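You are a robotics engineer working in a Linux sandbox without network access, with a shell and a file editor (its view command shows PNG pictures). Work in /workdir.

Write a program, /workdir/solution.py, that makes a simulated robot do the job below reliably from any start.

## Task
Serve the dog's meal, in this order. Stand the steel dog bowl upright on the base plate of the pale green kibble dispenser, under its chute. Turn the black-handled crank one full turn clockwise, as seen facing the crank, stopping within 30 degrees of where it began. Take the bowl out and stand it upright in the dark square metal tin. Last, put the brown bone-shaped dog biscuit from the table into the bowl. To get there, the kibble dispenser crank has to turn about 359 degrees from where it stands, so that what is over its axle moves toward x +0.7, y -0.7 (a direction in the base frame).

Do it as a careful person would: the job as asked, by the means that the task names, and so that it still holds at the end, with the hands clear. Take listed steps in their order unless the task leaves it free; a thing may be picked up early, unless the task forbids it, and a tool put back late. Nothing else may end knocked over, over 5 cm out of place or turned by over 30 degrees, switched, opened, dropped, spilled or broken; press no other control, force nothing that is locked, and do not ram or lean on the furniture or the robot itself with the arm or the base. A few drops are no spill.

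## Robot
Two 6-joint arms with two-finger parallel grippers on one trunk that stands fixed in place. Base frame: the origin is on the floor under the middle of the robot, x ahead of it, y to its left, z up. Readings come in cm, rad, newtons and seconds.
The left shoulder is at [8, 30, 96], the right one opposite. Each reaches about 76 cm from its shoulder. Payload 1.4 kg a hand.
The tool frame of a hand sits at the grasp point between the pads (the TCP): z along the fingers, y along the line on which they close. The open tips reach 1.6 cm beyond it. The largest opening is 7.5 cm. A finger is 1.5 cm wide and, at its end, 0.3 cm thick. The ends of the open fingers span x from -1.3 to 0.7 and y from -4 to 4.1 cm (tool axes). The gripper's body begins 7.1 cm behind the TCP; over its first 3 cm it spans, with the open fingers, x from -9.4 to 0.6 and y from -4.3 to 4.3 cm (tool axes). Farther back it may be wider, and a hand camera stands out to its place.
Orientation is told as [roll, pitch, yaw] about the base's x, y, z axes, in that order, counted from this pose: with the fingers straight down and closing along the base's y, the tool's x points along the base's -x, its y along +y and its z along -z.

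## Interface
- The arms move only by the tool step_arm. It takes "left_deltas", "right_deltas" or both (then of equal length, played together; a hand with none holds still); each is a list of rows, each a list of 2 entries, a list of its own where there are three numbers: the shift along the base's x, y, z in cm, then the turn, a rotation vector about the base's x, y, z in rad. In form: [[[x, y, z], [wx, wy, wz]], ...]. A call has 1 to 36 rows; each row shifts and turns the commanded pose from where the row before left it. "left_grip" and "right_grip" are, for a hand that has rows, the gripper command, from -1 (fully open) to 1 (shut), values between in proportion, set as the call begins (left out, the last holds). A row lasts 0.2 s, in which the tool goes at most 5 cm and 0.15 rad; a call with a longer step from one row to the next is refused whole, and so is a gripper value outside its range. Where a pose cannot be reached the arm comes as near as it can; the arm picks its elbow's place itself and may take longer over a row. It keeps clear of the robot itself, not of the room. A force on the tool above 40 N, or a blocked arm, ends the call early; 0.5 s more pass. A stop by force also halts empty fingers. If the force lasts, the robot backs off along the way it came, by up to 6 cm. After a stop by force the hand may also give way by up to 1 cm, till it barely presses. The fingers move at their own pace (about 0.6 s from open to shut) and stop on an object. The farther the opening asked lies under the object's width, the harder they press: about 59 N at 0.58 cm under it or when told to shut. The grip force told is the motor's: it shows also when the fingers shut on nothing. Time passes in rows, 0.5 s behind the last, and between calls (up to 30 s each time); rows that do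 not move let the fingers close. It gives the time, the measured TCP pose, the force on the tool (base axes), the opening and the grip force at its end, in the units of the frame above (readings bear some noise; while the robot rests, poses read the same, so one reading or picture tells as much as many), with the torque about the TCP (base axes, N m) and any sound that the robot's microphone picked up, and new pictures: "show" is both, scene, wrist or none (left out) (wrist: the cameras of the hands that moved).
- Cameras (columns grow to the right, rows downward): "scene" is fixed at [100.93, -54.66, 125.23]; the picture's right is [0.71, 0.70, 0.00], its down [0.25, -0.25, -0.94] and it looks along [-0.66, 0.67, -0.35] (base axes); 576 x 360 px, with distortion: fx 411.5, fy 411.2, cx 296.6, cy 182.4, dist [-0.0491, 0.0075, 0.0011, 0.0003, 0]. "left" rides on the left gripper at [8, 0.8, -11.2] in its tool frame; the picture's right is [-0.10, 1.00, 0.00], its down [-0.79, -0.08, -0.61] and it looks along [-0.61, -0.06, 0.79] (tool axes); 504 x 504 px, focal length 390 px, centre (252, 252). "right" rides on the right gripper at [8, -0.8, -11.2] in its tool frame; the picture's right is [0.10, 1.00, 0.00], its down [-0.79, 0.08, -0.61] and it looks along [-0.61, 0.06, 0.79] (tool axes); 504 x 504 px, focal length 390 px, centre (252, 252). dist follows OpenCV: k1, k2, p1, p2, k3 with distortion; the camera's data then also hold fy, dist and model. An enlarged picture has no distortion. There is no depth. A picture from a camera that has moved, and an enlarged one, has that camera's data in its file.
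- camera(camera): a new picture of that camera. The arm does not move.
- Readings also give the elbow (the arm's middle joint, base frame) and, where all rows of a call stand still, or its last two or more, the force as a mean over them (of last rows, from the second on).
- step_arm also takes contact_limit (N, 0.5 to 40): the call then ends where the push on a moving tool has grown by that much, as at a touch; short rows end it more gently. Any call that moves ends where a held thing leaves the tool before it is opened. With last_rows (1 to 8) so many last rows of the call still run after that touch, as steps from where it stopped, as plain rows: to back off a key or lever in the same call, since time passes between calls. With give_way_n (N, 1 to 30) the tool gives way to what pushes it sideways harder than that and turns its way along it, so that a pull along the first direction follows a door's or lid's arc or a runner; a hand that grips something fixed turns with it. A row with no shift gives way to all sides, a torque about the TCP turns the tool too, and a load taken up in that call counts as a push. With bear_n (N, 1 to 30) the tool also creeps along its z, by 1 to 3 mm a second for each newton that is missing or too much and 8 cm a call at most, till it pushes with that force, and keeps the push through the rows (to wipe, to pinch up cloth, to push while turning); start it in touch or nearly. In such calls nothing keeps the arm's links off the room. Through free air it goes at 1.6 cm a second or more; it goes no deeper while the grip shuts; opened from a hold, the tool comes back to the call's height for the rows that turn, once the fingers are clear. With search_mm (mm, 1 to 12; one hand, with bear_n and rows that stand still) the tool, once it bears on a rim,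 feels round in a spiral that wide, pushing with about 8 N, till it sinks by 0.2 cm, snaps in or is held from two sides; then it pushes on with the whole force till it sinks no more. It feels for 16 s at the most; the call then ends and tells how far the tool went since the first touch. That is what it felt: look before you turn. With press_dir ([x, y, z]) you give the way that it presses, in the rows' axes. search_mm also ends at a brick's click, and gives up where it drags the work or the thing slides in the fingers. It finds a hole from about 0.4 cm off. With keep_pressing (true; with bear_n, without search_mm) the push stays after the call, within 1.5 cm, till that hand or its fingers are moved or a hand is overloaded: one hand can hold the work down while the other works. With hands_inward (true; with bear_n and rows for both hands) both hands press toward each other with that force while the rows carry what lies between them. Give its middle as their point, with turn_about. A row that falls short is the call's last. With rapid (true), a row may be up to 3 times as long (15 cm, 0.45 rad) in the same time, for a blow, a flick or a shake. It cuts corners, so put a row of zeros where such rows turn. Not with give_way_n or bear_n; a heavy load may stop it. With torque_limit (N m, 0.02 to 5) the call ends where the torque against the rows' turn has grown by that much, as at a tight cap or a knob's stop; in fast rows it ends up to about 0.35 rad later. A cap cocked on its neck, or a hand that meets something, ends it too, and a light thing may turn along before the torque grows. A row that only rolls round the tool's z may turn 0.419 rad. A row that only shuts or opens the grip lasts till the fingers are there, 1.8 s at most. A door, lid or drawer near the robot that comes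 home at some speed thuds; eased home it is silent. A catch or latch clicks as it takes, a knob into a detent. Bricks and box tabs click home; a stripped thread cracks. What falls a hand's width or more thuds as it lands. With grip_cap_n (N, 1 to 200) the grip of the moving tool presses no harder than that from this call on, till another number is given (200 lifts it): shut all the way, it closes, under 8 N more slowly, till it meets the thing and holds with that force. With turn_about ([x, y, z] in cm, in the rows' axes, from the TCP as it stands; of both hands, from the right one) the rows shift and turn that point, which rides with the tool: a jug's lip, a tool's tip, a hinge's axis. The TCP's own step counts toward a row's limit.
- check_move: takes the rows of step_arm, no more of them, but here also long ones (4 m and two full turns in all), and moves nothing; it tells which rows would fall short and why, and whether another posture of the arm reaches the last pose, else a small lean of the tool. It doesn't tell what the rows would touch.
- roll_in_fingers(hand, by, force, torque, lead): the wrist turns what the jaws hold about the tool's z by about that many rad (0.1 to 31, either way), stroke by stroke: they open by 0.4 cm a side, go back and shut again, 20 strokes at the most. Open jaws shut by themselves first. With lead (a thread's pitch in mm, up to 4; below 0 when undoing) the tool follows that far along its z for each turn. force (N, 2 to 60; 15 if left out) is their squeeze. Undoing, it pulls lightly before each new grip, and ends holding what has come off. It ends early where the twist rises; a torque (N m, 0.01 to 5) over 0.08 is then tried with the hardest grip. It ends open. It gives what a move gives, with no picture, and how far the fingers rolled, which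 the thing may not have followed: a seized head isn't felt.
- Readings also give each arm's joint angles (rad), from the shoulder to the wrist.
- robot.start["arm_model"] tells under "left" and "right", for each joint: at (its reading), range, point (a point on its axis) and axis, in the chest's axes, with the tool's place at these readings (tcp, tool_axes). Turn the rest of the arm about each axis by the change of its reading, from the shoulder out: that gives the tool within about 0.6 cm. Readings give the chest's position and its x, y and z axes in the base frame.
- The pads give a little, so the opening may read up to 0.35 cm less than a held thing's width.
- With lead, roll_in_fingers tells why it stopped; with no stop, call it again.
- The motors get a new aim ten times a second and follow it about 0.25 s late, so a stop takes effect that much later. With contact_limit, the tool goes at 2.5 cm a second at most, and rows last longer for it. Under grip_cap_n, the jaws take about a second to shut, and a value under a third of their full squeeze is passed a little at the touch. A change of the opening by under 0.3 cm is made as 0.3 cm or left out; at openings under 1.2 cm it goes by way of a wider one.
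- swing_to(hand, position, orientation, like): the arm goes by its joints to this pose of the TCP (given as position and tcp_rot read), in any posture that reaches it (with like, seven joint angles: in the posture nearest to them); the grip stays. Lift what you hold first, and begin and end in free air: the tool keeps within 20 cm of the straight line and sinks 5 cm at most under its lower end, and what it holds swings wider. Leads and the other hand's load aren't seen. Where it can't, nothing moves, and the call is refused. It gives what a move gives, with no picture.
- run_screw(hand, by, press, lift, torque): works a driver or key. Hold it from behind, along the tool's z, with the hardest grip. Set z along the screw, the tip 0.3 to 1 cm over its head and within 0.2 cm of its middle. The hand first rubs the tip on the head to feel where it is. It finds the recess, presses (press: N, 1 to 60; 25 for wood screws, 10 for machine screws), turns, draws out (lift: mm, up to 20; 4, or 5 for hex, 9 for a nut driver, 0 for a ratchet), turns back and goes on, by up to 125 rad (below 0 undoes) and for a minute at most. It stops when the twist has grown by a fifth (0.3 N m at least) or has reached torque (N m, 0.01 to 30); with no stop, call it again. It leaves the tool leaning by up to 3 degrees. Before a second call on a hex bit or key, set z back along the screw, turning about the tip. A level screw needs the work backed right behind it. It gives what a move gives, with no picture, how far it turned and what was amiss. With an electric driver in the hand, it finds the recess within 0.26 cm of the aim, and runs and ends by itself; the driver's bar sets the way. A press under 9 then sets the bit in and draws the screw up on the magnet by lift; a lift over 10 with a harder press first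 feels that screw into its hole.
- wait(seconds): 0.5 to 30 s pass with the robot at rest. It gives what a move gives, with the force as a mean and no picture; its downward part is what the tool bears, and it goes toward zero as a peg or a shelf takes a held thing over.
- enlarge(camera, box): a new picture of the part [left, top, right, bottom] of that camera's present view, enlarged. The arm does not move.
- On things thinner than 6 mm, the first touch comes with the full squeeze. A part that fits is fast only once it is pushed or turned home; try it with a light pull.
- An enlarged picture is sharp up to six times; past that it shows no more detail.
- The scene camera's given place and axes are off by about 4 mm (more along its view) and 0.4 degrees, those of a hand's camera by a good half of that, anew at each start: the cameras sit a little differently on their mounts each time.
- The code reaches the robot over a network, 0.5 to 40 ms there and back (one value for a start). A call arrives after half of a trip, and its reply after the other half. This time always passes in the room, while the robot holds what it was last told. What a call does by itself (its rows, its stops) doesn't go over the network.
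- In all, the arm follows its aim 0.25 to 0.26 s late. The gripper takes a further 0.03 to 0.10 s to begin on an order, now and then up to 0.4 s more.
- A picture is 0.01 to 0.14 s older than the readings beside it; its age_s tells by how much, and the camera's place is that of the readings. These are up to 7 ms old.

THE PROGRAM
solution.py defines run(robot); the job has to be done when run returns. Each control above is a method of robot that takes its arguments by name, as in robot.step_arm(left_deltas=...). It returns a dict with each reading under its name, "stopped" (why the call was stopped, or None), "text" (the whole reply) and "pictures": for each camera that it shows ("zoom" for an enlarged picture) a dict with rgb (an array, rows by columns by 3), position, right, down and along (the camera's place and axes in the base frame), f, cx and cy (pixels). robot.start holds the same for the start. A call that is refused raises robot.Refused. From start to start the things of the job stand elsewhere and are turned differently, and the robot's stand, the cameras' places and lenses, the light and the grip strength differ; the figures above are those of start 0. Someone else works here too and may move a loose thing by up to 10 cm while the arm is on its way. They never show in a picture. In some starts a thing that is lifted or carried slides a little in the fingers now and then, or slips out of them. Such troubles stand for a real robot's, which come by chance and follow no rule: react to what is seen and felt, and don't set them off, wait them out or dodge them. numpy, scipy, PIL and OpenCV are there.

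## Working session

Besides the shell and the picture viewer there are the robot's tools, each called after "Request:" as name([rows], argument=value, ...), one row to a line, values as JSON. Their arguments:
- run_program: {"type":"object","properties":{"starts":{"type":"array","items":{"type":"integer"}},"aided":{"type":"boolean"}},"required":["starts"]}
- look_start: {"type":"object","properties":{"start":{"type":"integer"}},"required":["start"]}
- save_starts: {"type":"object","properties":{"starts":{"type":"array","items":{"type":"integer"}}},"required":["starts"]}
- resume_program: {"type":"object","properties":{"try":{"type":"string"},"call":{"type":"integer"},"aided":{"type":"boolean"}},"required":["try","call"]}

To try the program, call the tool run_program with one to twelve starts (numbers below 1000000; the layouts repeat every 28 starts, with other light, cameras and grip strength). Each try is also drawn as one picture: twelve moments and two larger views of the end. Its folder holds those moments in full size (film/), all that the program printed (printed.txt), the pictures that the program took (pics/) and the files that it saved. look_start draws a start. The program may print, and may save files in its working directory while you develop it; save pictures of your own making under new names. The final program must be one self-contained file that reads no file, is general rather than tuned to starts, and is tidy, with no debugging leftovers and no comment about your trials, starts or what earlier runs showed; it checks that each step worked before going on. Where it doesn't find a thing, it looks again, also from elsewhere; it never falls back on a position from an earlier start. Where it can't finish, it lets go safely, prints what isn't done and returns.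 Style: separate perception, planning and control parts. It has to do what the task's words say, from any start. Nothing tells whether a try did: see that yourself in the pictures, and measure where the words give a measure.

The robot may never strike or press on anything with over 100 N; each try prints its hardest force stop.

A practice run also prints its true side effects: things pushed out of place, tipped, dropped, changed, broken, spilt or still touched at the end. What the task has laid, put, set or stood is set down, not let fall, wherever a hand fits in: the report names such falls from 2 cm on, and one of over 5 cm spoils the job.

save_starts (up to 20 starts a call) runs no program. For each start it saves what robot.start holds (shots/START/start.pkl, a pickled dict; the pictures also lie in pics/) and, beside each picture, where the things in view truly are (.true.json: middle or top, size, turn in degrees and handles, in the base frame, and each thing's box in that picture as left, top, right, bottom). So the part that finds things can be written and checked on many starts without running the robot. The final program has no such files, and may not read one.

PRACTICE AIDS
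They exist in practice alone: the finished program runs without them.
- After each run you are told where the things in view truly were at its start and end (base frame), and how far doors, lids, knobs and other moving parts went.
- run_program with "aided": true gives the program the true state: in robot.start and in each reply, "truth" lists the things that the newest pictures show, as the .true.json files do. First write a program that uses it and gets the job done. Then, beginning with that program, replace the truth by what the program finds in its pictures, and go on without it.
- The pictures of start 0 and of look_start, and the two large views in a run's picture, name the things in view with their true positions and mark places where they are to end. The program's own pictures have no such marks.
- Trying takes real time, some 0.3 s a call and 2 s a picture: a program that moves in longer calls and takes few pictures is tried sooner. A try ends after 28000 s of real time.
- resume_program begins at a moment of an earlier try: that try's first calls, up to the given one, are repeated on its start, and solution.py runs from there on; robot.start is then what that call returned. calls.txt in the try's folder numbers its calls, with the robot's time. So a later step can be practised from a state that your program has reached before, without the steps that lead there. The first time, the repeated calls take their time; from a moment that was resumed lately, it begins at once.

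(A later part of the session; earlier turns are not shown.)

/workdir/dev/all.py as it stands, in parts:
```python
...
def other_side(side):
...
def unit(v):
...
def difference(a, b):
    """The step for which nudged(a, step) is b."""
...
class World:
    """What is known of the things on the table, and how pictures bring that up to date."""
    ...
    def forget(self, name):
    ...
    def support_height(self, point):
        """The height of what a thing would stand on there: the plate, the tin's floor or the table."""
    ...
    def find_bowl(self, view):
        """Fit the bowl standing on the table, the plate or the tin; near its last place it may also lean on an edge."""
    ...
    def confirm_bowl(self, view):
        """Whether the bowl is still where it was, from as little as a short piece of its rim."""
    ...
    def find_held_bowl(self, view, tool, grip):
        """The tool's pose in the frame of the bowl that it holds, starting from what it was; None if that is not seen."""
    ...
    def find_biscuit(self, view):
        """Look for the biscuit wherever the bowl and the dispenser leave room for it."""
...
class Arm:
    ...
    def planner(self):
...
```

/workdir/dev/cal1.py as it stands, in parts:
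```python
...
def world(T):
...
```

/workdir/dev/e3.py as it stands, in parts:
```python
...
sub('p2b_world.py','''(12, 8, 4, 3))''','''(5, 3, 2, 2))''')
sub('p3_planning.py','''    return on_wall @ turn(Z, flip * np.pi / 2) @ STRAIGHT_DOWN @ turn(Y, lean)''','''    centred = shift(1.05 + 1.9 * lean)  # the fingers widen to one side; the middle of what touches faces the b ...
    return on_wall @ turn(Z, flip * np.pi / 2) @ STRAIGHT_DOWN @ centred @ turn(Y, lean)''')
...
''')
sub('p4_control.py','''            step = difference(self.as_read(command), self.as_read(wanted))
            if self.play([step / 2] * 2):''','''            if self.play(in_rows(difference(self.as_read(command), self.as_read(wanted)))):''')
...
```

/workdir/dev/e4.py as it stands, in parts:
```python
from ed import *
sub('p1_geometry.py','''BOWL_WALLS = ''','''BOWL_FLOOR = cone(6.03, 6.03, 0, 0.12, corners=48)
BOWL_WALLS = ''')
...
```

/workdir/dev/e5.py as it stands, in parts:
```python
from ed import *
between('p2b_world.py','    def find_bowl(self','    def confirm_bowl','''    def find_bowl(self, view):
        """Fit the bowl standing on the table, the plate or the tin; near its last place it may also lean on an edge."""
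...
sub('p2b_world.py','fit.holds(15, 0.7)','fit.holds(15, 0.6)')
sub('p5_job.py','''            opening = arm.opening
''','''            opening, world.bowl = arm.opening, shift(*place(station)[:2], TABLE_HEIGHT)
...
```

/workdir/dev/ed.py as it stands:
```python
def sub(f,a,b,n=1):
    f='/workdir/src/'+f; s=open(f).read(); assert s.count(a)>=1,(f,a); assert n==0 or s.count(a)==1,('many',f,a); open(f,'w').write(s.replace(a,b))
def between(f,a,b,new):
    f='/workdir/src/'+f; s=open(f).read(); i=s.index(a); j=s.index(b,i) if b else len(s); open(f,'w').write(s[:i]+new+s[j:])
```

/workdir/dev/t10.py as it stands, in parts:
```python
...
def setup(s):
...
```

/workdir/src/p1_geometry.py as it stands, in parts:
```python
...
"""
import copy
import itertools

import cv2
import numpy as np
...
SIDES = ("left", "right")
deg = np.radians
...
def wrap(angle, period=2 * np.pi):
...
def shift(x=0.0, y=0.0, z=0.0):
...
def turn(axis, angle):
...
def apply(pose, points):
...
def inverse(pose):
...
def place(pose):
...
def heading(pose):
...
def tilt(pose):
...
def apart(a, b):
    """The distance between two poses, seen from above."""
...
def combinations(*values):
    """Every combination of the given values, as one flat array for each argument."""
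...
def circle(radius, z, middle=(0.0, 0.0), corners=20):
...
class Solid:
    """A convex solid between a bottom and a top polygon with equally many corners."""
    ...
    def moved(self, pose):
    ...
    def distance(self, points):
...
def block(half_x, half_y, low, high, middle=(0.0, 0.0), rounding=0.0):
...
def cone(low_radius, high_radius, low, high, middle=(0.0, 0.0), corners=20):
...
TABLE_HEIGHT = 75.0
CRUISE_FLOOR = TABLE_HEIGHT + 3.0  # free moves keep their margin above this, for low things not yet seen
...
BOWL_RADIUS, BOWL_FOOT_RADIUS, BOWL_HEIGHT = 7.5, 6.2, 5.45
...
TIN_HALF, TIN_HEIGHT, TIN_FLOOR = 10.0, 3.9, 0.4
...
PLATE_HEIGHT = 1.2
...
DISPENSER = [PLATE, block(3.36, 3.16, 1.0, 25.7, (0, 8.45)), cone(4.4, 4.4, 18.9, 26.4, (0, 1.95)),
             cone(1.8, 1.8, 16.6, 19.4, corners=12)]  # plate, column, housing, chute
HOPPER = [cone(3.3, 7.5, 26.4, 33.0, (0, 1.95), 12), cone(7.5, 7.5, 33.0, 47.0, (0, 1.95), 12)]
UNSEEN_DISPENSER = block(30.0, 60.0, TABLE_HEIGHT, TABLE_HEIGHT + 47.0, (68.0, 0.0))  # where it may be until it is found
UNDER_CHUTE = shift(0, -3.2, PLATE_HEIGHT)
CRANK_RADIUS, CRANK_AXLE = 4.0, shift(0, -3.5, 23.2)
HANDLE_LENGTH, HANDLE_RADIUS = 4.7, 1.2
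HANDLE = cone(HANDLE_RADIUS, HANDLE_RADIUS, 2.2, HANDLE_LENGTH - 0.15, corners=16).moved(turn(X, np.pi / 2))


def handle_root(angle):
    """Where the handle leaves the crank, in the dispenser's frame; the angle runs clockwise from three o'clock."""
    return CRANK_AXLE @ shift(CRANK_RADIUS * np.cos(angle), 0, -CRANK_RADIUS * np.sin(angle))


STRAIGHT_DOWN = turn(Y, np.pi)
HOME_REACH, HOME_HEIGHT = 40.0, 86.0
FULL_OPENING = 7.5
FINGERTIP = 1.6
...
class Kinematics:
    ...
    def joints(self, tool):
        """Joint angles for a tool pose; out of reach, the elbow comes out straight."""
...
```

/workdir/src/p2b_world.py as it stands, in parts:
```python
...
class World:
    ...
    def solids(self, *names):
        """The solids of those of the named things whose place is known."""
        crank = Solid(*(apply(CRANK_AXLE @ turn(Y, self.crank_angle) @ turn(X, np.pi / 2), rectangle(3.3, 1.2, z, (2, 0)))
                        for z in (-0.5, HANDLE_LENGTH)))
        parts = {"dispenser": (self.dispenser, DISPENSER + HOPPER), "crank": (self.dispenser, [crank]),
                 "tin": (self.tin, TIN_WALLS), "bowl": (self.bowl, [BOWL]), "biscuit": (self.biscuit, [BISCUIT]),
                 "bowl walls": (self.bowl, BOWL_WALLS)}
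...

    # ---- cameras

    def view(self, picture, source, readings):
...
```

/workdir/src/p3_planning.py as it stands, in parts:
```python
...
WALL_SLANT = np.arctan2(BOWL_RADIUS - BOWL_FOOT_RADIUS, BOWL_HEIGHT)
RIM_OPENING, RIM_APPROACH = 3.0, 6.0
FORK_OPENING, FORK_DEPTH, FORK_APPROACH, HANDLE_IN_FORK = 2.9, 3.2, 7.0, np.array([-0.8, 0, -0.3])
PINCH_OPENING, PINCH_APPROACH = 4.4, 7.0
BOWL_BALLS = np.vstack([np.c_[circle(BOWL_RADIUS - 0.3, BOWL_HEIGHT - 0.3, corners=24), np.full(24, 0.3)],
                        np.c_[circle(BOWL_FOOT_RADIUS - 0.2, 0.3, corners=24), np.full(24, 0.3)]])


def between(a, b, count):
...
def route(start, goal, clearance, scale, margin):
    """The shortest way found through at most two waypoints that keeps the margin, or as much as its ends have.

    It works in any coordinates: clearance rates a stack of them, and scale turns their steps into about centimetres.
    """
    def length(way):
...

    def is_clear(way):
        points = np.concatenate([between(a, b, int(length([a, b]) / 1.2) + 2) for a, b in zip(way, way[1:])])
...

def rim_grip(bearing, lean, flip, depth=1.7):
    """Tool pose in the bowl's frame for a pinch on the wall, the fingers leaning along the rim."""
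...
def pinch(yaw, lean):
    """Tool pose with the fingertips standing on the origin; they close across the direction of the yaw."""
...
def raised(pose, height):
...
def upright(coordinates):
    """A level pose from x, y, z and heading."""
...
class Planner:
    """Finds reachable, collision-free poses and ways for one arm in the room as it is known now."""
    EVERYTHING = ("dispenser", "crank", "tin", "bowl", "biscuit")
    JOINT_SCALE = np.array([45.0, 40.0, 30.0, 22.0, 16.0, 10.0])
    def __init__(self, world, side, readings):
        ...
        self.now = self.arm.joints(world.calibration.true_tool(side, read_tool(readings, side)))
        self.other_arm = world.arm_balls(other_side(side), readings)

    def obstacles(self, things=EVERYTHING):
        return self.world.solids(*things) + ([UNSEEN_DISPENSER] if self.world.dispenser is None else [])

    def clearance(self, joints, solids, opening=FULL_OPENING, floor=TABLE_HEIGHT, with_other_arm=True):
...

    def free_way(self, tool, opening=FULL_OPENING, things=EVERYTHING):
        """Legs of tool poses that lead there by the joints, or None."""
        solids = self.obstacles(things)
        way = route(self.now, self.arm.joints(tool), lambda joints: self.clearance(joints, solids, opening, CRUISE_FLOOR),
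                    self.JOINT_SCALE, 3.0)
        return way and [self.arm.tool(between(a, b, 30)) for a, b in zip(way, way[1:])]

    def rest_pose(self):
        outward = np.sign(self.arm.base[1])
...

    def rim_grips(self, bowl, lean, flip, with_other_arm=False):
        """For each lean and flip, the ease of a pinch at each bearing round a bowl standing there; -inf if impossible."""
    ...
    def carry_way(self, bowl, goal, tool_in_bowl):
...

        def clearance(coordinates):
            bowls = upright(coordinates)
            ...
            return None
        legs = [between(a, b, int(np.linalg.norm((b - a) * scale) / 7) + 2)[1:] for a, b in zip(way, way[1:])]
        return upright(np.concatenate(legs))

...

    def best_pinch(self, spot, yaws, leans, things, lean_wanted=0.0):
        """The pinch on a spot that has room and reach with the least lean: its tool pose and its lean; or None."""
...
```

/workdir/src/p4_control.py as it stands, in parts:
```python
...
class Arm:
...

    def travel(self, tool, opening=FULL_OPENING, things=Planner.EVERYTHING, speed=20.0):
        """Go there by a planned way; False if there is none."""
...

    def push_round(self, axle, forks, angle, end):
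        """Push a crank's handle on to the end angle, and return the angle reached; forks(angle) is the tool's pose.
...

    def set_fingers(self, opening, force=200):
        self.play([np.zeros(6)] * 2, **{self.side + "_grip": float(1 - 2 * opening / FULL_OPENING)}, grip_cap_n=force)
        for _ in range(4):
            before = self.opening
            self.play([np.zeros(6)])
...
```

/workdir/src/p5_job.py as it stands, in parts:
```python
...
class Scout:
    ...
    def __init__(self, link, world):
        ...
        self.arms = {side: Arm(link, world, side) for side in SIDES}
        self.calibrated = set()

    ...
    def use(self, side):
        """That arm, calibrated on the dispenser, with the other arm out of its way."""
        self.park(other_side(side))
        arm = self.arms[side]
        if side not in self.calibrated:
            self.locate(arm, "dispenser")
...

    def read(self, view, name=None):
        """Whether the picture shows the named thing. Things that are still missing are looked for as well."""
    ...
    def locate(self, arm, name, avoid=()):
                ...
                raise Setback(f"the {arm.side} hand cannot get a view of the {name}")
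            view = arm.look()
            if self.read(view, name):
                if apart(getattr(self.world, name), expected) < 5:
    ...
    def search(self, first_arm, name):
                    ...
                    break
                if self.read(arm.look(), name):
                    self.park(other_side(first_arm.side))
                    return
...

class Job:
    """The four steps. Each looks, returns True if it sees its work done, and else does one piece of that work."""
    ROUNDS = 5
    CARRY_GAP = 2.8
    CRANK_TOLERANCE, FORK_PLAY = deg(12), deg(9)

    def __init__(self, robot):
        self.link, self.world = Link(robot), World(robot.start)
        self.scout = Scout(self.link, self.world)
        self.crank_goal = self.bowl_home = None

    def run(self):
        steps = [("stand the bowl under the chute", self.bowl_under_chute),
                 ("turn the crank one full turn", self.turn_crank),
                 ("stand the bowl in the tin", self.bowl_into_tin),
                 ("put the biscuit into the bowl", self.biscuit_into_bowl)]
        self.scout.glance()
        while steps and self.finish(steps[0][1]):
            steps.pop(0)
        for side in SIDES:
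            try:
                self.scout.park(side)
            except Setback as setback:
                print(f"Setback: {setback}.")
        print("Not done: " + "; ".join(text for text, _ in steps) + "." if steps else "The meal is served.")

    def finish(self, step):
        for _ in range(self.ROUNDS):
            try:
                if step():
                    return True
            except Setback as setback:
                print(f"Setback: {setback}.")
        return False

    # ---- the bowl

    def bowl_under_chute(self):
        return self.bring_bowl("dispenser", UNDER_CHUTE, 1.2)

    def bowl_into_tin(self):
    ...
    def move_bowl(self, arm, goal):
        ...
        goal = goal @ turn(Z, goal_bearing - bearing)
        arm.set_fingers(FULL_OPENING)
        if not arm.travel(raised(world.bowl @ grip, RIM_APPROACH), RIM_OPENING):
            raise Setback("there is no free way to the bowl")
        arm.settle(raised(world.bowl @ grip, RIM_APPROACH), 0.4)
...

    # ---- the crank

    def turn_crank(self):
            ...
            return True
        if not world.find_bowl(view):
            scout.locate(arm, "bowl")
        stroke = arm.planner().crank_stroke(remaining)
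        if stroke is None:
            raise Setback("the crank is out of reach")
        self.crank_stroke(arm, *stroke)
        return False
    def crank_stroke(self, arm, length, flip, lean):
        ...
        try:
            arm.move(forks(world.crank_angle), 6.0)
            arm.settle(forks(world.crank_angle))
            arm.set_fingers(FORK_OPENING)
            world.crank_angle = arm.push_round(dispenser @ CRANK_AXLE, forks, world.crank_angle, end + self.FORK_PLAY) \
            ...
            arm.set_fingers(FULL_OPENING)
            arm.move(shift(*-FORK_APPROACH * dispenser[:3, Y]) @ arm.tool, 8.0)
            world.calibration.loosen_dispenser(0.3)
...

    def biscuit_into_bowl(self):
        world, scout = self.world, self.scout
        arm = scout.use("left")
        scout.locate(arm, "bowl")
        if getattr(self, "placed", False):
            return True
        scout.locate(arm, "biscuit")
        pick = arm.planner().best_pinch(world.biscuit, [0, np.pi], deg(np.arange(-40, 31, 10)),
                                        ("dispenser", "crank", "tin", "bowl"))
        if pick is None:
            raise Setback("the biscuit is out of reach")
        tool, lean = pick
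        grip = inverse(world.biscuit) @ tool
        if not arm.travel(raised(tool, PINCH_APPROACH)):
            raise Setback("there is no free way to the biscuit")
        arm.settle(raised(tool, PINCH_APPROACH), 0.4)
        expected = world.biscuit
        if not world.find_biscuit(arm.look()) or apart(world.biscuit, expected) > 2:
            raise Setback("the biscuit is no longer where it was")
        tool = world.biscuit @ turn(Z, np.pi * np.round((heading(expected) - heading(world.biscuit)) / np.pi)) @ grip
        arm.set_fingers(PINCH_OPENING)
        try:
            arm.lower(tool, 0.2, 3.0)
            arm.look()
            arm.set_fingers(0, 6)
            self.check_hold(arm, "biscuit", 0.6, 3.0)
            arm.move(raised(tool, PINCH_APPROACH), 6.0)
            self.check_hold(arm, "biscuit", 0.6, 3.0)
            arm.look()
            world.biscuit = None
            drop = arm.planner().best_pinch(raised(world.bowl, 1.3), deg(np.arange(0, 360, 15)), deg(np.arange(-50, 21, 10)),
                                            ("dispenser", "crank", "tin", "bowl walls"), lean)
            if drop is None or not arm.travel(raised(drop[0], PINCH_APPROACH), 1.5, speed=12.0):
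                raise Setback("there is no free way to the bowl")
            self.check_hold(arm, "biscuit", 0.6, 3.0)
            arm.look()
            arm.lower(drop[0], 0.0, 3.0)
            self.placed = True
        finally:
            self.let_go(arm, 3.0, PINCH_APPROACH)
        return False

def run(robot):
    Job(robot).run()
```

View /workdir/dev/a.png

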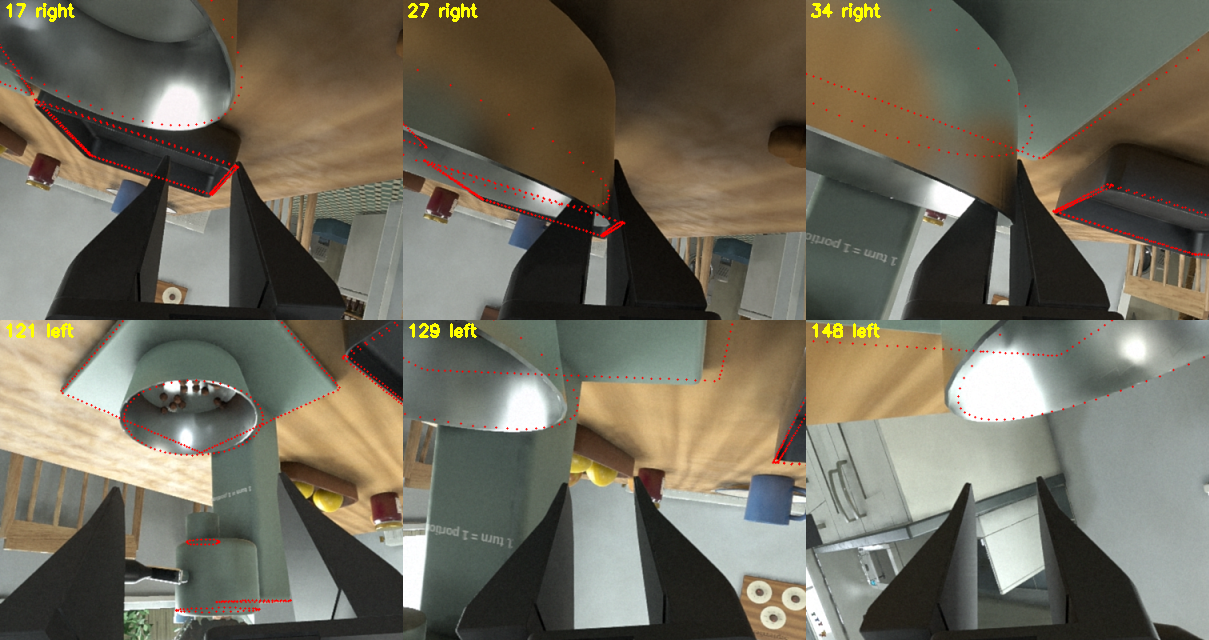

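```bash
cd /workdir/dev; cp -r ../src ../dev/src_ctx2; cat > e6.py <<'E'
from ed import *
g='p1_geometry.py'
sub(g,'import copy\nimport itertools\n','import copy\nimport itertools\nfrom collections import namedtuple\n')
sub(g,'UNDER_CHUTE = shift(0, -3.2, PLATE_HEIGHT)\n','')
sub(g,'''.moved(turn(X, np.pi / 2))


def handle_root''','''.moved(turn(X, np.pi / 2))
CRANK = [block(3.3, 1.2, -0.5, 2.3, (2, 0)).moved(turn(X, np.pi / 2)),
         cone(1.3, 1.3, 0, HANDLE_LENGTH, (CRANK_RADIUS, 0), 8).moved(turn(X, np.pi / 2))]  # round the axle, at three o'clock

# A place for the bowl: on which thing and where, how far to give way to the fingers, and how near is near enough.
Seat = namedtuple("Seat", "thing offset inset tolerance")
UNDER_CHUTE = Seat("dispenser", shift(0, -3.2, PLATE_HEIGHT), 0.0, 1.5)
IN_TIN = Seat("tin", shift(z=TIN_FLOOR), 0.8, 4.0)


def handle_root''')
w='p2b_world.py'
between(w,'        crank = Solid(*(apply','                 "tin": (self.tin','''        axle = self.dispenser @ CRANK_AXLE @ turn(Y, self.crank_angle) if self.dispenser_found else None
        parts = {"dispenser": (self.dispenser, DISPENSER + HOPPER), "crank": (axle, CRANK),
''')
sub(w,'''    # ---- cameras
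''','''    def seat(self, seat):
        return shift(*place(getattr(self, seat.thing) @ seat.offset))

    def bowl_stands_on(self, seat):
        return apart(self.bowl, self.seat(seat)) < seat.tolerance and tilt(self.bowl) < deg(3)

    # ---- cameras
''')
p='p3_planning.py'
sub(p,'RIM_OPENING, RIM_APPROACH = 3.0, 6.0\n','RIM_OPENING, RIM_RELEASE, RIM_DEPTH, RIM_APPROACH, CARRY_GAP = 3.0, 2.4, 1.7, 4.6, 2.8\n')
sub(p,'''circle(BOWL_FOOT_RADIUS - 0.2, 0.3, corners=24), np.full(24, 0.3)]])
''','''circle(BOWL_FOOT_RADIUS - 0.2, -0.4, corners=24), np.full(24, 0.3)]])  # low, as it droops

# A move of the bowl by one arm: the tool's pose in the bowl's frame, gripping and clear of the rim, and the bowl's goal.
Transfer = namedtuple("Transfer", "risk side grip approach goal")
''')
sub(p,'def rim_grip(bearing, lean, flip, depth=1.7):','def rim_grip(bearing, lean, flip, depth=RIM_DEPTH):')
sub(p,'''        self.other_arm = world''','''        self.opening = readings[side + "_width"]
        self.other_arm = world''')
sub(p,'''    def free_way(self, tool, opening=FULL_OPENING, things=EVERYTHING):
        """Legs of tool poses that lead there by the joints, or None."""
        solids = self.obstacles(things)
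        way = route(self.now, self.arm.joints(tool), lambda joints: self.clearance(joints, solids, opening, CRUISE_FLOOR),
                    self.JOINT_SCALE, 3.0)
''','''    def free_way(self, tool):
        """Legs of tool poses that lead there by the joints, or None."""
        solids = self.obstacles()
        way = route(self.now, self.arm.joints(tool), lambda joints: self.clearance(joints, solids, self.opening, CRUISE_FLOOR),
                    self.JOINT_SCALE, 3.0)
''')
sub(p,'''    def obstacles(self, things=EVERYTHING):
        return self.world.solids(*things) +''','''    def obstacles(self):
        return self.world.solids("bowl", *self.ROUND_BOWL) +''')
sub(p,'EVERYTHING = ("dispenser", "crank", "tin", "bowl", "biscuit")','ROUND_BOWL = ("dispenser", "crank", "tin", "biscuit")')
between(p,'    def rim_grips(self','        def clearance(coordinates):','''    def risk_at(self, stages, solids, **options):
        """How tight it is to pass through stages of (tool poses, opening): 0 if roomy, infinite if impossible."""
        room = np.min([self.room_at(tools, solids, opening, with_other_arm=False, **options) for tools, opening in stages], 0)
        leeway = np.min([self.arm.leeway(self.arm.joints(tools)) for tools, _ in stages], 0)
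        return np.where(room > 0.5, np.maximum(2 - room, 0) ** 2 / 2 + 1.5 * np.maximum(1 - leeway / 0.3, 0) ** 2, np.inf)

    def lifted(self, bowl):
        """The bowl held level above that pose, high enough to leave it."""
        in_tin = self.world.tin is not None and np.abs(place(inverse(self.world.tin) @ bowl)[..., :2]).max() < TIN_HALF + 5
        return shift(*np.moveaxis(place(bowl)[..., :2], -1, 0), TABLE_HEIGHT + (TIN_HEIGHT if in_tin else PLATE_HEIGHT)
                     + CARRY_GAP) @ turn(Z, heading(bowl))

    def bowl_transfers(self, bowl, goal, inset=0.0):
        """For each lean and flip of the hand the easiest pinch that serves at both places, best first."""
        lean, flip = combinations(deg(np.arange(-60, 1, 5)), [-1, 1])
        bearings, solids = deg(np.arange(0, 360, 5)), self.world.solids(*self.ROUND_BOWL)
        grips, approaches = (rim_grip(bearings, lean[:, None], flip[:, None], RIM_DEPTH - rise) for rise in (0, RIM_APPROACH))
        goals = goal @ shift(-inset * np.cos(bearings), -inset * np.sin(bearings))
        at_start, at_goal = (self.risk_at([(end @ grips, opening), (end @ approaches, opening), (self.lifted(end) @ grips, 1.0)],
                                          solids) for end, opening in ((bowl, RIM_OPENING), (goals, RIM_RELEASE)))
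        swing = wrap(bearings - bearings[:, None])
        transfers = []
        for i in range(len(lean)):
            risk = at_start[i, :, None] + at_goal[i] + 0.4 * swing ** 2 + ((lean[i] + deg(20)) / deg(40)) ** 2
            j, k = np.unravel_index(np.argmin(risk), risk.shape)
            if np.isfinite(risk[j, k]) and abs(swing[j, k]) < deg(120):
                transfers.append(Transfer(risk[j, k], self.side, grips[i, j], approaches[i, j], goals[k] @ turn(Z, swing[j, k])))
        return sorted(transfers, key=lambda transfer: transfer.risk)

    def carry_way(self, bowl, goal, tool_in_bowl):
        """Level poses of the held bowl, a short move apart, that bring it from above one pose to above another; or None."""
        solids, bowl, goal = self.world.solids(*self.ROUND_BOWL), self.lifted(bowl), self.lifted(goal)

''')
sub(p,'''+ 2)[1:] for a, b in zip(way, way[1:])]
        return upright(np.concatenate(legs))''','''+ 2)[1:] for a, b in zip(way, way[1:])]
        return upright(np.vstack([start, *legs]))''')
between(p,'    def best_pinch(self',None,'''    def pinch_risks(self, spot, yaws, leans, things):
        """For each lean the easiest pinch on a spot: its tool pose and its risk."""
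        tools = spot @ pinch(yaws, leans[:, None])
        stages = [(raised(tools, share * PINCH_APPROACH), PINCH_OPENING) for share in (0, 0.5, 1)]
        risk = self.risk_at(stages, self.world.solids(*things), floor=TABLE_HEIGHT - 3) + self.effort(tools) / 100
        return tools[np.arange(len(leans)), risk.argmin(1)], risk.min(1)

    def biscuit_transfer(self):
        """The risk of moving the biscuit, the tool's pose for taking it, and its pose for laying it into the bowl."""
        leans = deg(np.arange(-50, 31, 10))
        picks, pick_risk = self.pinch_risks(self.world.biscuit, deg([0, 180]), leans, ("dispenser", "crank", "tin", "bowl"))
        drops, drop_risk = self.pinch_risks(raised(self.world.bowl, DROP_HEIGHT), deg(np.arange(0, 360, 15)), leans,
                                            ("dispenser", "crank", "tin", "bowl walls"))
        risk = (pick_risk + (leans / deg(35)) ** 2)[:, None] + drop_risk + ((leans - leans[:, None]) / deg(25)) ** 2
        i, j = np.unravel_index(np.argmin(risk), risk.shape)
        return risk[i, j], picks[i], drops[j]


def plan_bowl_move(world, planners, seat, spare_place, in_use):
    """The ways for one arm to bring the bowl to its seat, or else to a place on the table where it can be taken anew.

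    Returns the transfers, best first, and whether they end on the seat.
    """
    def risk(transfers):
        return transfers[0].risk + 0.4 * (transfers[0].side != in_use) if transfers else np.inf

    def easiest(bowl, goal, inset=0.0):
        return min((planner.bowl_transfers(bowl, goal, inset) for planner in planners), key=risk)

    best = easiest(world.bowl, world.seat(seat), seat.inset)
    least, direct = risk(best), True
    solids = world.solids(*Planner.ROUND_BOWL)
    for dx, dy in [(0, 0), (0, -6), (0, 6), (-6, 0), (6, 0), (-6, -6), (-6, 6), (0, -12), (0, 12)]:
        spot, detour = shift(*place(spare_place)[:2] + (dx, dy), TABLE_HEIGHT), 2.0 + np.hypot(dx, dy) / 6
        room = min(solid.distance(apply(spot, BOWL_BALLS[:, :3] * (1, 1, 0) + (0, 0, 0.5))).min() for solid in solids)
        if detour + 0.5 < least and room > 2 and apart(spot, world.bowl) > 12:
            first = easiest(world.bowl, spot)
            total = detour + risk(first) + risk(easiest(spot, world.seat(seat), seat.inset))
            if total < least:
                best, least, direct = first, total, False
    return best, direct
''')
sub(p,'PINCH_OPENING, PINCH_APPROACH = 4.4, 7.0','PINCH_OPENING, PINCH_APPROACH, DROP_HEIGHT = 4.4, 7.0, 1.1')
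E
python3 e6.py; cat > t12.py <<'E'
from t10 import *
import sys,time
def d(t): 
    z=t.grip[:3,2]; return f"{t.side[0]} risk {t.risk:.1f} lean {np.degrees(np.arccos(-z[2])):.0f} brg {np.degrees(np.arctan2(t.grip[1,3],t.grip[0,3]))%360:.0f} sw {np.degrees(heading(t.goal)):.0f}"
def parked(w,st):
    st=dict(st)
    for k in SIDES:
        r=Planner(w,k,st).rest_pose(); st[k+'_position']=place(r); st[k+'_tcp_rot']=Rotation.from_matrix(r[:3,:3]@np.diag([-1.,1,-1])).as_euler('xyz'); st[k+'_width']=3.0
    return st
if __name__=='__main__':
  for s in map(int,sys.argv[1:]):
    st,w,o=setup(s); w.bowl=shift(*place(w.bowl)); home=w.bowl; st=parked(w,st); out=[]; t0=time.time(); use='left'
    for seat in (UNDER_CHUTE,IN_TIN):
        for _ in range(3):
            P={k:Planner(w,k,st) for k in SIDES}
            T,direct=plan_bowl_move(w,P.values(),seat,home,use)
            if not T: out.append('NONE'); break
            for i,t in enumerate(T):
                c=P[t.side].carry_way(w.bowl,t.goal,t.grip); f=c is not None and P[t.side].free_way(w.bowl@t.approach)
                if f: break
            out.append(d(t)+(f' (#{i})' if i else '')+('' if f else ' NOWAY')+('' if direct else ' SPOT')+f' n{0 if c is None else len(c)}'); w.bowl=shift(*place(t.goal)); use=t.side
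            if direct: break
        use='right'
    r=[Planner(w,k,st).biscuit_transfer() for k in SIDES]
    print(s,' | '.join(out),'| bis',[f'{x[0]:.1f}/{np.degrees(np.arccos(-x[1][2,2])):.0f}/{np.degrees(np.arccos(-x[2][2,2])):.0f}' for x in r],f'{time.time()-t0:.0f}s',flush=True)
E
(python3 t12.py $(seq 0 13) > o1.txt &  python3 t12.py $(seq 14 27) > o2.txt; wait); cat o1.txt o2.txt
```

```text
Traceback (most recent call last):
  File "/workdir/dev/t12.py", line 1, in <module>
    from t10 import *
  File "/workdir/dev/t10.py", line 1, in <module>
    from sol import *; from lib import start,truth
    ^^^^^^^^^^^^^^^^^
  File "/workdir/dev/sol.py", line 2, in <module>
    exec(compile(''.join(open(f).read() for f in sorted(glob.glob('/workdir/src/p*.py'))),'/workdir/dev/all.py','exec'))
    ~~~~^^^^^^^^^^^^^^^^^^^^^^^^^^^^^^^^^^^^^^^^^^^^^^^^^^^^^^^^^^^^^^^^^^^^^^^^^^^^^^^^^^^^^^^^^^^^^^^^^^^^^^^^^^^^^^^^
  File "/workdir/dev/all.py", line 1147, in <module>
    ...<109 lines>...
    
  File "/workdir/dev/all.py", line 1209, in Arm
    # The job
AttributeError: type object 'Planner' has no attribute 'EVERYTHING'
Traceback (most recent call last):
  File "/workdir/dev/t12.py", line 1, in <module>
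    from t10 import *
  File "/workdir/dev/t10.py", line 1, in <module>
    from sol import *; from lib import start,truth
    ^^^^^^^^^^^^^^^^^
  File "/workdir/dev/sol.py", line 2, in <module>
    exec(compile(''.join(open(f).read() for f in sorted(glob.glob('/workdir/src/p*.py'))),'/workdir/dev/all.py','exec'))
    ~~~~^^^^^^^^^^^^^^^^^^^^^^^^^^^^^^^^^^^^^^^^^^^^^^^^^^^^^^^^^^^^^^^^^^^^^^^^^^^^^^^^^^^^^^^^^^^^^^^^^^^^^^^^^^^^^^^^
  File "/workdir/dev/all.py", line 1147, in <module>
    ...<109 lines>...
    
  File "/workdir/dev/all.py", line 1209, in Arm
    # The job
AttributeError: type object 'Planner' has no attribute 'EVERYTHING'
```

```bash
cd /workdir/dev; cat > e7.py <<'E'
from ed import *
c='p4_control.py'
between(c,'    def travel(self','    def push_round','''    def reach(self, tool, speed=8.0, within=0.4):
        self.move(tool, speed)
        self.settle(tool, within)

    def travel(self, tool, speed=20.0):
        """Go there by a planned way; False if there is none."""
        legs = self.planner().free_way(tool)
        for leg in legs or []:
            self.follow(leg, speed)
        return bool(legs)

    def lower(self, tool, above, beyond=0.0, speed=4.0):
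        """Go down from above to a pose, and that much beyond so as to rest on what is there. Returns how far short it stays.

        Friction takes up part of a move that reverses the joints, so only the second one tells whether the way is free.
        """
        way = place(above) - place(tool)
        near = shift(*1.5 * way / way[Z]) @ tool
        self.move(near, 2 * speed)
        self.settle(near, tries=1)
        if place(self.tool)[Z] - place(near)[Z] < 1.0:
            self.settle(near, tries=1)
            self.move(raised(tool, -beyond), speed)
        return place(self.tool)[Z] - place(tool)[Z]

''')
sub(c,'''    def set_fingers(self, opening, force=200):
''','''    def set_fingers(self, opening, force=200):
        if abs(self.opening - opening) < 0.15:
            return
''')
p='p3_planning.py'
between(p,'    def is_clear(way):','def rim_grip(','''    def is_clear(way, funnel):
        points = np.concatenate([between(a, b, int(length([a, b]) / 1.2) + 2) for a, b in zip(way, way[1:])])
        from_ends = np.linalg.norm((points[:, None] - [start, goal]) * scale, axis=-1)
        return np.all(clearance(points) >= np.minimum(margin, (end_room + funnel * from_ends).min(1)))

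    random = np.random.default_rng(0)
    for funnel in (0.25, 0.05):
        if is_clear([start, goal], funnel):
            return [start, goal]
        for spread, count in itertools.product((3, 7, 14), (1, 2)):
            shares = np.sort(random.uniform(size=(300, count, 1)) ** 2, 1)
            shares[::2] = 1 - shares[::2, ::-1]
            waypoints = start + shares * (goal - start) + random.normal(size=(300, count, len(start))) * spread / scale
            waypoints = waypoints[(clearance(waypoints) >= margin).all(1)]
            for way in sorted(([start, *middle, goal] for middle in waypoints), key=length)[:40]:
                if is_clear(way, funnel):
                    return way
    return None


''')
sub(p,'''    It works in any coordinates: clearance rates a stack of them, and scale turns their steps into about centimetres.
''','''    Near a tight end the room has to widen like a funnel, steeply if that can be had. It works in any coordinates:
    clearance rates a stack of them, and scale turns their steps into about centimetres.
''')
between(p,'    def free_way(self','    def rest_pose','''    def free_way(self, tool):
        """Legs of tool poses that lead there by the joints, or None. A tight end gets a short last leg of its own."""
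        solids, margin = self.obstacles(), 3.0

        def clearance(joints):
            return self.clearance(joints, solids, self.opening, CRUISE_FLOOR)

        way = route(self.now, self.arm.joints(tool), clearance, self.JOINT_SCALE, margin)
        if way is None:
            return None
        last = np.linalg.norm((way[-2] - way[-1]) * self.JOINT_SCALE)
        if clearance(way[-1][None])[0] < margin and last > 10:
            way.insert(-1, way[-1] + (way[-2] - way[-1]) * 7 / last)
        return [self.arm.tool(between(a, b, 30)) for a, b in zip(way, way[1:])]

''')
j='p5_job.py'
sub(j,'self.calibrated = set()','self.calibrated, self.in_use = set(), "left"')
sub(j,'''        self.park(other_side(side))
        arm = self.arms[side]
        if side not in''','''        self.park(other_side(side))
        arm, self.in_use = self.arms[side], side
        if side not in''')
sub(j,'''    def read(self, view''','''    def know(self, *names):
        """Find those of the things whose place is not known."""
        for name in names:
            if getattr(self.world, name) is None:
                self.locate(self.use(self.in_use), name)

    def read(self, view''')
sub(j,'''            view = arm.look()
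            if self.read(view, name):''','''            arm.set_fingers(FULL_OPENING)
            view = arm.look()
            if self.read(view, name):''')
sub(j,'''                    break
                if self.read(arm.look(), name):''','''                    break
                arm.set_fingers(FULL_OPENING)
                if self.read(arm.look(), name):''')
between(j,'class Job:','    # ---- the crank','''class Job:
    """The four steps. Each looks, returns True if it sees its work done, and else does one piece of that work."""
    ROUNDS, SETBACKS = 12, 5  # the most of each that a step may take
    CRANK_TOLERANCE, FORK_PLAY = deg(12), deg(7)
    HOLDS = {"bowl": (0.15, 1.5), "biscuit": (0.6, 3.0)}  # openings at which the fingers have hold of it

    def __init__(self, robot):
        self.link, self.world = Link(robot), World(robot.start)
        self.scout = Scout(self.link, self.world)
        self.crank_goal = self.spare_place = None

    def run(self):
        steps = [("stand the bowl under the chute", lambda: self.bring_bowl(UNDER_CHUTE)),
                 ("turn the crank one full turn", self.turn_crank),
                 ("stand the bowl in the tin", lambda: self.bring_bowl(IN_TIN)),
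                 ("put the biscuit into the bowl", self.biscuit_into_bowl)]
        self.attempt(self.scout.glance)
        while steps and self.finish(steps[0][1]):
            steps.pop(0)
        for side in SIDES:
            self.attempt(self.scout.park, side)
        print("Not done: " + "; ".join(text for text, _ in steps) + "." if steps else "The meal is served.")

    @staticmethod
    def attempt(action, *arguments):
        """What the action returns, or None after a setback."""
        try:
            return action(*arguments)
        except Setback as setback:
            print(f"Setback: {setback}.")
            return None

    def finish(self, step):
        outcomes = []
        while not any(outcomes) and len(outcomes) < self.ROUNDS and outcomes.count(None) < self.SETBACKS:
            outcomes.append(self.attempt(step))
        return any(outcomes)

    def holds(self, arm, name):
        return self.HOLDS[name][0] < arm.opening < self.HOLDS[name][1]

    def check_hold(self, arm, name):
        if not self.holds(arm, name):
            raise Setback(f"the {name} is not in the fingers")

    # ---- the bowl

    def bring_bowl(self, seat):
        world, scout = self.world, self.scout
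        scout.know("dispenser", "bowl", "tin")
        if world.bowl_stands_on(seat):
            arm = scout.use(scout.in_use)
            if not scout.read(scout.locate(arm, "bowl"), seat.thing):
                scout.locate(arm, seat.thing)
            return world.bowl_stands_on(seat)
        transfers, direct = self.plan_bowl(seat)
        arm = scout.use(transfers[0].side)
        if direct:
            scout.locate(arm, seat.thing)
        scout.locate(arm, "bowl")
        if not world.bowl_stands_on(seat):
            transfers, still_direct = self.plan_bowl(seat)
            if transfers[0].side == arm.side and (direct or not still_direct):
                self.move_bowl(arm, transfers)
        return False

    def plan_bowl(self, seat):
        world = self.world
        if self.spare_place is None or world.support_height(place(world.bowl)) == TABLE_HEIGHT:
            self.spare_place = world.bowl
        planners = [arm.planner() for arm in self.scout.arms.values()]
        transfers, direct = plan_bowl_move(world, planners, seat, self.spare_place, self.scout.in_use)
        if not transfers:
            world.forget(seat.thing)
            raise Setback(f"neither arm can take the bowl to the {seat.thing}")
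        return transfers, direct

    def move_bowl(self, arm, transfers):
        world = self.world
        arm.set_fingers(RIM_OPENING)
        for transfer in transfers[:8]:
            stations = arm.planner().carry_way(world.bowl, transfer.goal, transfer.grip)
            if stations is not None and arm.travel(world.bowl @ transfer.approach):
                break
        else:
            raise Setback("there is no free way for the bowl")
        arm.settle(world.bowl @ transfer.approach, 0.4)
        if not world.confirm_bowl(arm.look()):
            raise Setback("the bowl is no longer where it was")
        try:
            arm.settle(world.bowl @ transfer.approach, 0.4)
            if arm.lower(world.bowl @ transfer.grip, world.bowl @ transfer.approach) > 1.2:
                raise Setback("the fingers came down on something")
            arm.settle(world.bowl @ transfer.grip)
            arm.set_fingers(0)
            self.check_hold(arm, "bowl")
            self.carry_bowl(arm, stations, transfer)
        finally:
            arm.set_fingers(RIM_RELEASE)
            arm.reach(arm.tool @ inverse(transfer.grip) @ transfer.approach, 6.0)

    def carry_bowl(self, arm, stations, transfer):
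        """Carry the held bowl along the stations and stand it down; after a setback, take it back the way it came."""
        world, start, grip, passed = self.world, self.world.bowl, transfer.grip, []
        try:
            for station in stations:
                opening, world.bowl = arm.opening, shift(*place(station)[:2], TABLE_HEIGHT)
                arm.move(station @ grip, 8.0 if passed else 5.0)
                passed.append(station)
                if len(passed) in (1, len(stations)):
                    arm.settle(station @ grip, 0.4)
                if len(passed) in (1, len(stations)) or abs(arm.opening - opening) > 0.1:
                    grip = self.check_bowl_in_hand(arm, grip)
                    arm.settle(station @ grip, 0.4)
                if np.linalg.norm(difference(station @ grip, arm.tool)[:3]) > 3:
                    raise Setback("the bowl has met something on its way")
            if arm.lower(transfer.goal @ grip, stations[-1] @ grip, 0.7, 3.0) > 1.8:
                raise Setback("the bowl came down on something")
            world.bowl = shift(*place(transfer.goal))
        except Setback:
            if self.holds(arm, "bowl"):
                for station in reversed(passed):
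                    arm.move(station @ grip)
                arm.lower(start @ grip, stations[0] @ grip, 0.7, 3.0)
                world.bowl = start
            raise

    def check_bowl_in_hand(self, arm, grip):
        """The tool's pose in the bowl's frame as the hand's camera shows it now."""
        self.check_hold(arm, "bowl")
        seen = self.world.find_held_bowl(arm.look(), arm.tool, grip)
        return grip if seen is None else seen

''')
sub(j,'''        if not world.find_bowl(view):
            scout.locate(arm, "bowl")
''','''        if not world.find_bowl(view):
            scout.locate(arm, "bowl")
        if apart(world.bowl, world.seat(UNDER_CHUTE)) > 2 * UNDER_CHUTE.tolerance:
            self.bring_bowl(UNDER_CHUTE)
            return False
''')
sub(j,'''            arm.move(forks(world.crank_angle), 6.0)
            arm.settle(forks(world.crank_angle))
''','''            arm.reach(forks(world.crank_angle), 6.0, 0.2)
''')
sub(j,'arm.move(shift(*-FORK_APPROACH','arm.reach(shift(*-FORK_APPROACH')
between(j,'    def biscuit_into_bowl(self):','def run(robot):','''    def biscuit_into_bowl(self):
        world, scout = self.world, self.scout
        if not self.bring_bowl(IN_TIN):
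            return False
        if getattr(self, "placed", False):
            return True
        scout.know("biscuit")
        arm = scout.use(min(SIDES, key=lambda side: scout.arms[side].planner().biscuit_transfer()[0] + (side != scout.in_use)))
        scout.locate(arm, "biscuit")
        risk, pick, drop = arm.planner().biscuit_transfer()
        if not np.isfinite(risk):
            raise Setback("the biscuit is out of reach")
        expected = world.biscuit
        if not arm.travel(raised(pick, PINCH_APPROACH)):
            raise Setback("there is no free way to the biscuit")
        arm.settle(raised(pick, PINCH_APPROACH), 0.4)
        if not world.find_biscuit(arm.look()) or apart(world.biscuit, expected) > 2:
            raise Setback("the biscuit is no longer where it was")
        turned = wrap(heading(world.biscuit) - heading(expected), np.pi)
        pick = shift(*place(world.biscuit)) @ turn(Z, turned) @ shift(*-place(expected)) @ pick
        arm.set_fingers(PINCH_OPENING)
        try:
            arm.lower(pick, raised(pick, PINCH_APPROACH), 0.2, 3.0)
            arm.look()
            arm.set_fingers(0, 5)
            self.check_hold(arm, "biscuit")
            arm.move(raised(pick, PINCH_APPROACH), 6.0)
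            self.check_hold(arm, "biscuit")
            arm.look()
            world.biscuit = None
            if not arm.travel(raised(drop, PINCH_APPROACH), 12.0):
                raise Setback("there is no free way to the bowl")
            self.check_hold(arm, "biscuit")
            arm.look()
            arm.lower(drop, raised(drop, PINCH_APPROACH), 0.0, 3.0)
            self.check_hold(arm, "biscuit")
            self.placed = True
        finally:
            arm.set_fingers(3.0)
            arm.reach(raised(arm.tool, PINCH_APPROACH), 6.0)
        arm.look()
        return False


''')
E
python3 e7.py; (python3 t12.py $(seq 0 13) > o1.txt &  python3 t12.py $(seq 14 27) > o2.txt; wait); cat o1.txt o2.txt
```

```text
0 l risk 0.4 lean 42 brg 217 sw 0 n5 | l risk 0.4 lean 42 brg 217 sw -20 n10 | bis ['1.3/10/0', 'inf/50/50'] 7s
1 r risk 0.4 lean 42 brg 143 sw 0 n5 | l risk 0.9 lean 56 brg 216 sw -25 n8 | bis ['2.1/20/30', 'inf/50/50'] 5s
2 l risk 0.5 lean 47 brg 224 sw 0 n7 | l risk 0.5 lean 47 brg 204 sw 0 n7 | bis ['1.1/10/10', 'inf/50/50'] 5s
3 r risk 0.5 lean 47 brg 136 sw 0 n6 | r risk 1.4 lean 61 brg 147 sw 15 n7 | bis ['1.7/20/30', 'inf/50/50'] 2s
4 r risk 0.1 lean 20 brg 169 sw -15 n6 | r risk 0.6 lean 51 brg 120 sw 5 n7 | bis ['1.4/10/0', 'inf/50/50'] 10s
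5 l risk 0.3 lean 42 brg 217 sw 0 n5 | l risk 0.4 lean 42 brg 217 sw -25 n7 | bis ['1.6/10/0', 'inf/50/50'] 7s
6 l risk 0.4 lean 42 brg 217 sw 0 n5 | l risk 0.5 lean 47 brg 204 sw -10 n7 | bis ['1.9/10/0', 'inf/50/50'] 4s
7 r risk 0.4 lean 42 brg 123 sw 20 n5 | r risk 0.7 lean 51 brg 155 sw 15 n7 | bis ['1.4/10/20', 'inf/50/50'] 3s
8 l risk 0.4 lean 47 brg 224 sw 0 n6 | l risk 0.5 lean 47 brg 204 sw -15 n7 | bis ['1.2/10/20', 'inf/50/50'] 6s
9 l risk 0.4 lean 47 brg 224 sw 0 n5 | l risk 0.5 lean 47 brg 204 sw -15 n7 | bis ['1.2/10/20', 'inf/50/50'] 4s
10 r risk 0.4 lean 42 brg 143 sw 0 n6 | l risk 0.9 lean 56 brg 216 sw -30 n8 | bis ['1.6/20/30', 'inf/50/50'] 4s
11 r risk 0.4 lean 42 brg 143 sw 0 n6 | r risk 0.9 lean 56 brg 149 sw 25 n7 | bis ['1.7/20/20', 'inf/50/50'] 2s
12 l risk 0.4 lean 47 brg 224 sw 0 n6 | l risk 0.5 lean 47 brg 204 sw -10 n10 | bis ['1.6/20/30', 'inf/50/50'] 5s
13 r risk 0.8 lean 56 brg 149 sw 0 n6 | l risk 2.0 lean 61 brg 213 sw -10 n10 | bis ['1.8/20/30', 'inf/50/50'] 3s
14 l risk 0.6 lean 47 brg 159 sw 0 n6 | r risk 0.4 lean 24 brg 153 sw 55 n7 | bis ['1.1/0/0', 'inf/50/50'] 9s
15 l risk 0.3 lean 42 brg 217 sw 0 n6 | l risk 0.4 lean 42 brg 217 sw -30 n7 | bis ['1.8/10/0', 'inf/50/50'] 5s
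16 r risk 0.0 lean 24 brg 103 sw 5 n6 | r risk 0.4 lean 42 brg 113 sw 25 n8 | bis ['inf/50/50', 'inf/50/50'] 6s
17 r risk 0.8 lean 56 brg 149 sw 0 n6 | l risk 1.9 lean 61 brg 213 sw 0 n10 | bis ['2.3/10/30', 'inf/50/50'] 3s
18 r risk 0.4 lean 42 brg 143 sw 0 n5 | l risk 0.9 lean 56 brg 104 sw -30 n7 | bis ['1.3/10/20', 'inf/50/50'] 4s
19 r risk 0.4 lean 42 brg 143 sw 0 n9 | r risk 0.5 lean 42 brg 143 sw 35 n7 | bis ['1.2/10/10', 'inf/50/50'] 6s
20 r risk 0.0 lean 24 brg 113 sw 0 n6 | r risk 0.6 lean 51 brg 120 sw 0 n8 | bis ['inf/50/50', 'inf/50/50'] 5s
21 l risk 0.4 lean 47 brg 224 sw 0 n6 | l risk 0.6 lean 47 brg 204 sw -15 n10 | bis ['1.5/10/20', 'inf/50/50'] 4s
22 r risk 0.4 lean 42 brg 143 sw 0 n6 | r risk 0.6 lean 42 brg 143 sw 40 n7 | bis ['1.3/10/10', 'inf/50/50'] 5s
23 l risk 0.3 lean 42 brg 217 sw 0 n5 | l risk 0.4 lean 42 brg 217 sw -20 n7 | bis ['1.2/10/10', 'inf/50/50'] 5s
24 l risk 0.4 lean 47 brg 224 sw 0 n5 | l risk 0.6 lean 47 brg 224 sw 35 n7 | bis ['1.3/10/20', 'inf/50/50'] 5s
25 l risk 0.4 lean 47 brg 224 sw 0 n5 | l risk 0.5 lean 47 brg 204 sw -5 n7 | bis ['1.3/10/20', 'inf/50/50'] 3s
26 r risk 0.4 lean 42 brg 143 sw 0 n5 | l risk 0.8 lean 56 brg 201 sw -5 n10 | bis ['3.1/0/30', 'inf/50/50'] 4s
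27 r risk 0.8 lean 56 brg 144 sw 0 n6 | l risk 1.9 lean 61 brg 213 sw 0 n7 | bis ['2.9/0/30', 'inf/50/50'] 3s
```

```bash
cd /workdir/dev; cat > t13.py <<'E'
from t12 import *
for s in (16,20,27):
  st,w,o=setup(s); st=parked(w,st); w.bowl=shift(*place(w.tin))@shift(0.6,-0.5,0.4)
  for k in SIDES:
    p=Planner(w,k,st); yaws=deg(np.arange(0,360,10)); u=unit(p.arm.base[:2]-place(w.bowl)[:2])
    print(s,k,'dist',np.linalg.norm(p.arm.base[:2]-place(w.bowl)[:2]).round(1))
    for lean in np.arange(-55,-19,5):
        row=[]
        for off in (0,1.5,2.7):
            tools=raised(w.bowl@shift(*off*u),1.1)@pinch(yaws,deg(lean)); m=np.full(len(yaws),'#')
            for ch,names in (('t',['tin']),('b',['bowl walls']),('d',['dispenser','crank']),('f',[])):
                r=np.min([p.room_at(raised(tools,h),w.solids(*names),3.0,floor=72,with_other_arm=False) for h in (0,3.5,7)],0); m[r<=0.5]=ch
            m[r==-9]='.'; row.append(''.join(np.roll(m,18)))
        print(lean,' | '.join(row))
E
python3 t13.py
```

```text
16 left dist 68.0
-55 ............bbbbbbb................. | ............bbbbbbbb................ | ...........bbbbbbbbb................
-50 .............#tb##.................. | ............bbbbbbb................. | ............bbbbbbbb................
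-45 .................................... | ..............bbbb.................. | .............bbbbbb.................
-40 .................................... | .................................... | ...............bb...................
-35 .................................... | .................................... | ....................................
-30 .................................... | .................................... | ....................................
-25 .................................... | .................................... | ....................................
-20 .................................... | .................................... | ....................................
16 right dist 66.4
-55 .................bbbbbddd........... | ................bbbbbbdddd.......... | ................bbbbbbdddd..........
-50 ..................b##b#t............ | .................bbbbbbbb........... | ................bbbbbbbbbd..........
-45 ...................####............. | ..................bbbbbb............ | .................bbbbbbbb...........
-40 .................................... | ...................bbbb............. | ..................bbbbbb............
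-35 .................................... | .................................... | ....................................
-30 .................................... | .................................... | ....................................
-25 .................................... | .................................... | ....................................
-20 .................................... | .................................... | ....................................
20 left dist 67.5
-55 ............bbbbbbbb................ | ...........bbbbbbbbb................ | ...........bbbbbbbbbb...............
-50 .............ttb##b................. | ............bbbbbbb................. | ............bbbbbbbb................
-45 ...............##................... | .............bbbbb.................. | ............bbbbbbb.................
-40 .................................... | .................................... | ..............bbbb..................
-35 .................................... | .................................... | ....................................
-30 .................................... | .................................... | ....................................
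-25 .................................... | .................................... | ....................................
-20 .................................... | .................................... | ....................................
20 right dist 66.7
-55 .................bbbbbbdd........... | ................bbbbbbbddd.......... | ................bbbbbbdddd..........
-50 ..................b##b##............ | .................bbbbbbbb........... | .................bbbbbbbbb..........
-45 ...................##t#............. | ..................bbbbbb............ | .................bbbbbbbb...........
-40 .................................... | ....................bb.............. | ...................bbbbb............
-35 .................................... | .................................... | ....................................
-30 .................................... | .................................... | ....................................
-25 .................................... | .................................... | ....................................
-20 .................................... | .................................... | ....................................
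27 left dist 56.7
-55 ...........bbbbbbbbbbbbbb........... | ...........bbbbbbbbbbbbbb........... | ..........bbbbbbbbbbbbbbb...........
-50 ...........tb##b##bttb##b........... | ...........bbbbbbbbbbbbbb........... | ..........bbbbbbbbbbbbbbb...........
-45 ...........t#######tt####........... | ...........bbbbbbbbbbbbbb........... | ..........bbbbbbbbbbbbbbb...........
-40 ...........#############............ | ...........bbbbbbbbbbbbbb........... | ..........bbbbbbbbbbbbbbb...........
-35 ............############............ | ...........##############........... | ...........#bbbb#####bbbb...........
-30 ............###########............. | ...........#############............ | ...........##############...........
-25 ..............########.............. | ............############............ | ...........##############...........
-20 .................................... | ..............########.............. | ............############............
27 right dist 77.9
-55 .................................... | .................................... | ....................................
-50 .................................... | .................................... | ....................................
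-45 .................................... | .................................... | ....................................
-40 .................................... | .................................... | ....................................
-35 .................................... | .................................... | ....................................
-30 .................................... | .................................... | ....................................
-25 .................................... | .................................... | ....................................
-20 .................................... | .................................... | ....................................
```

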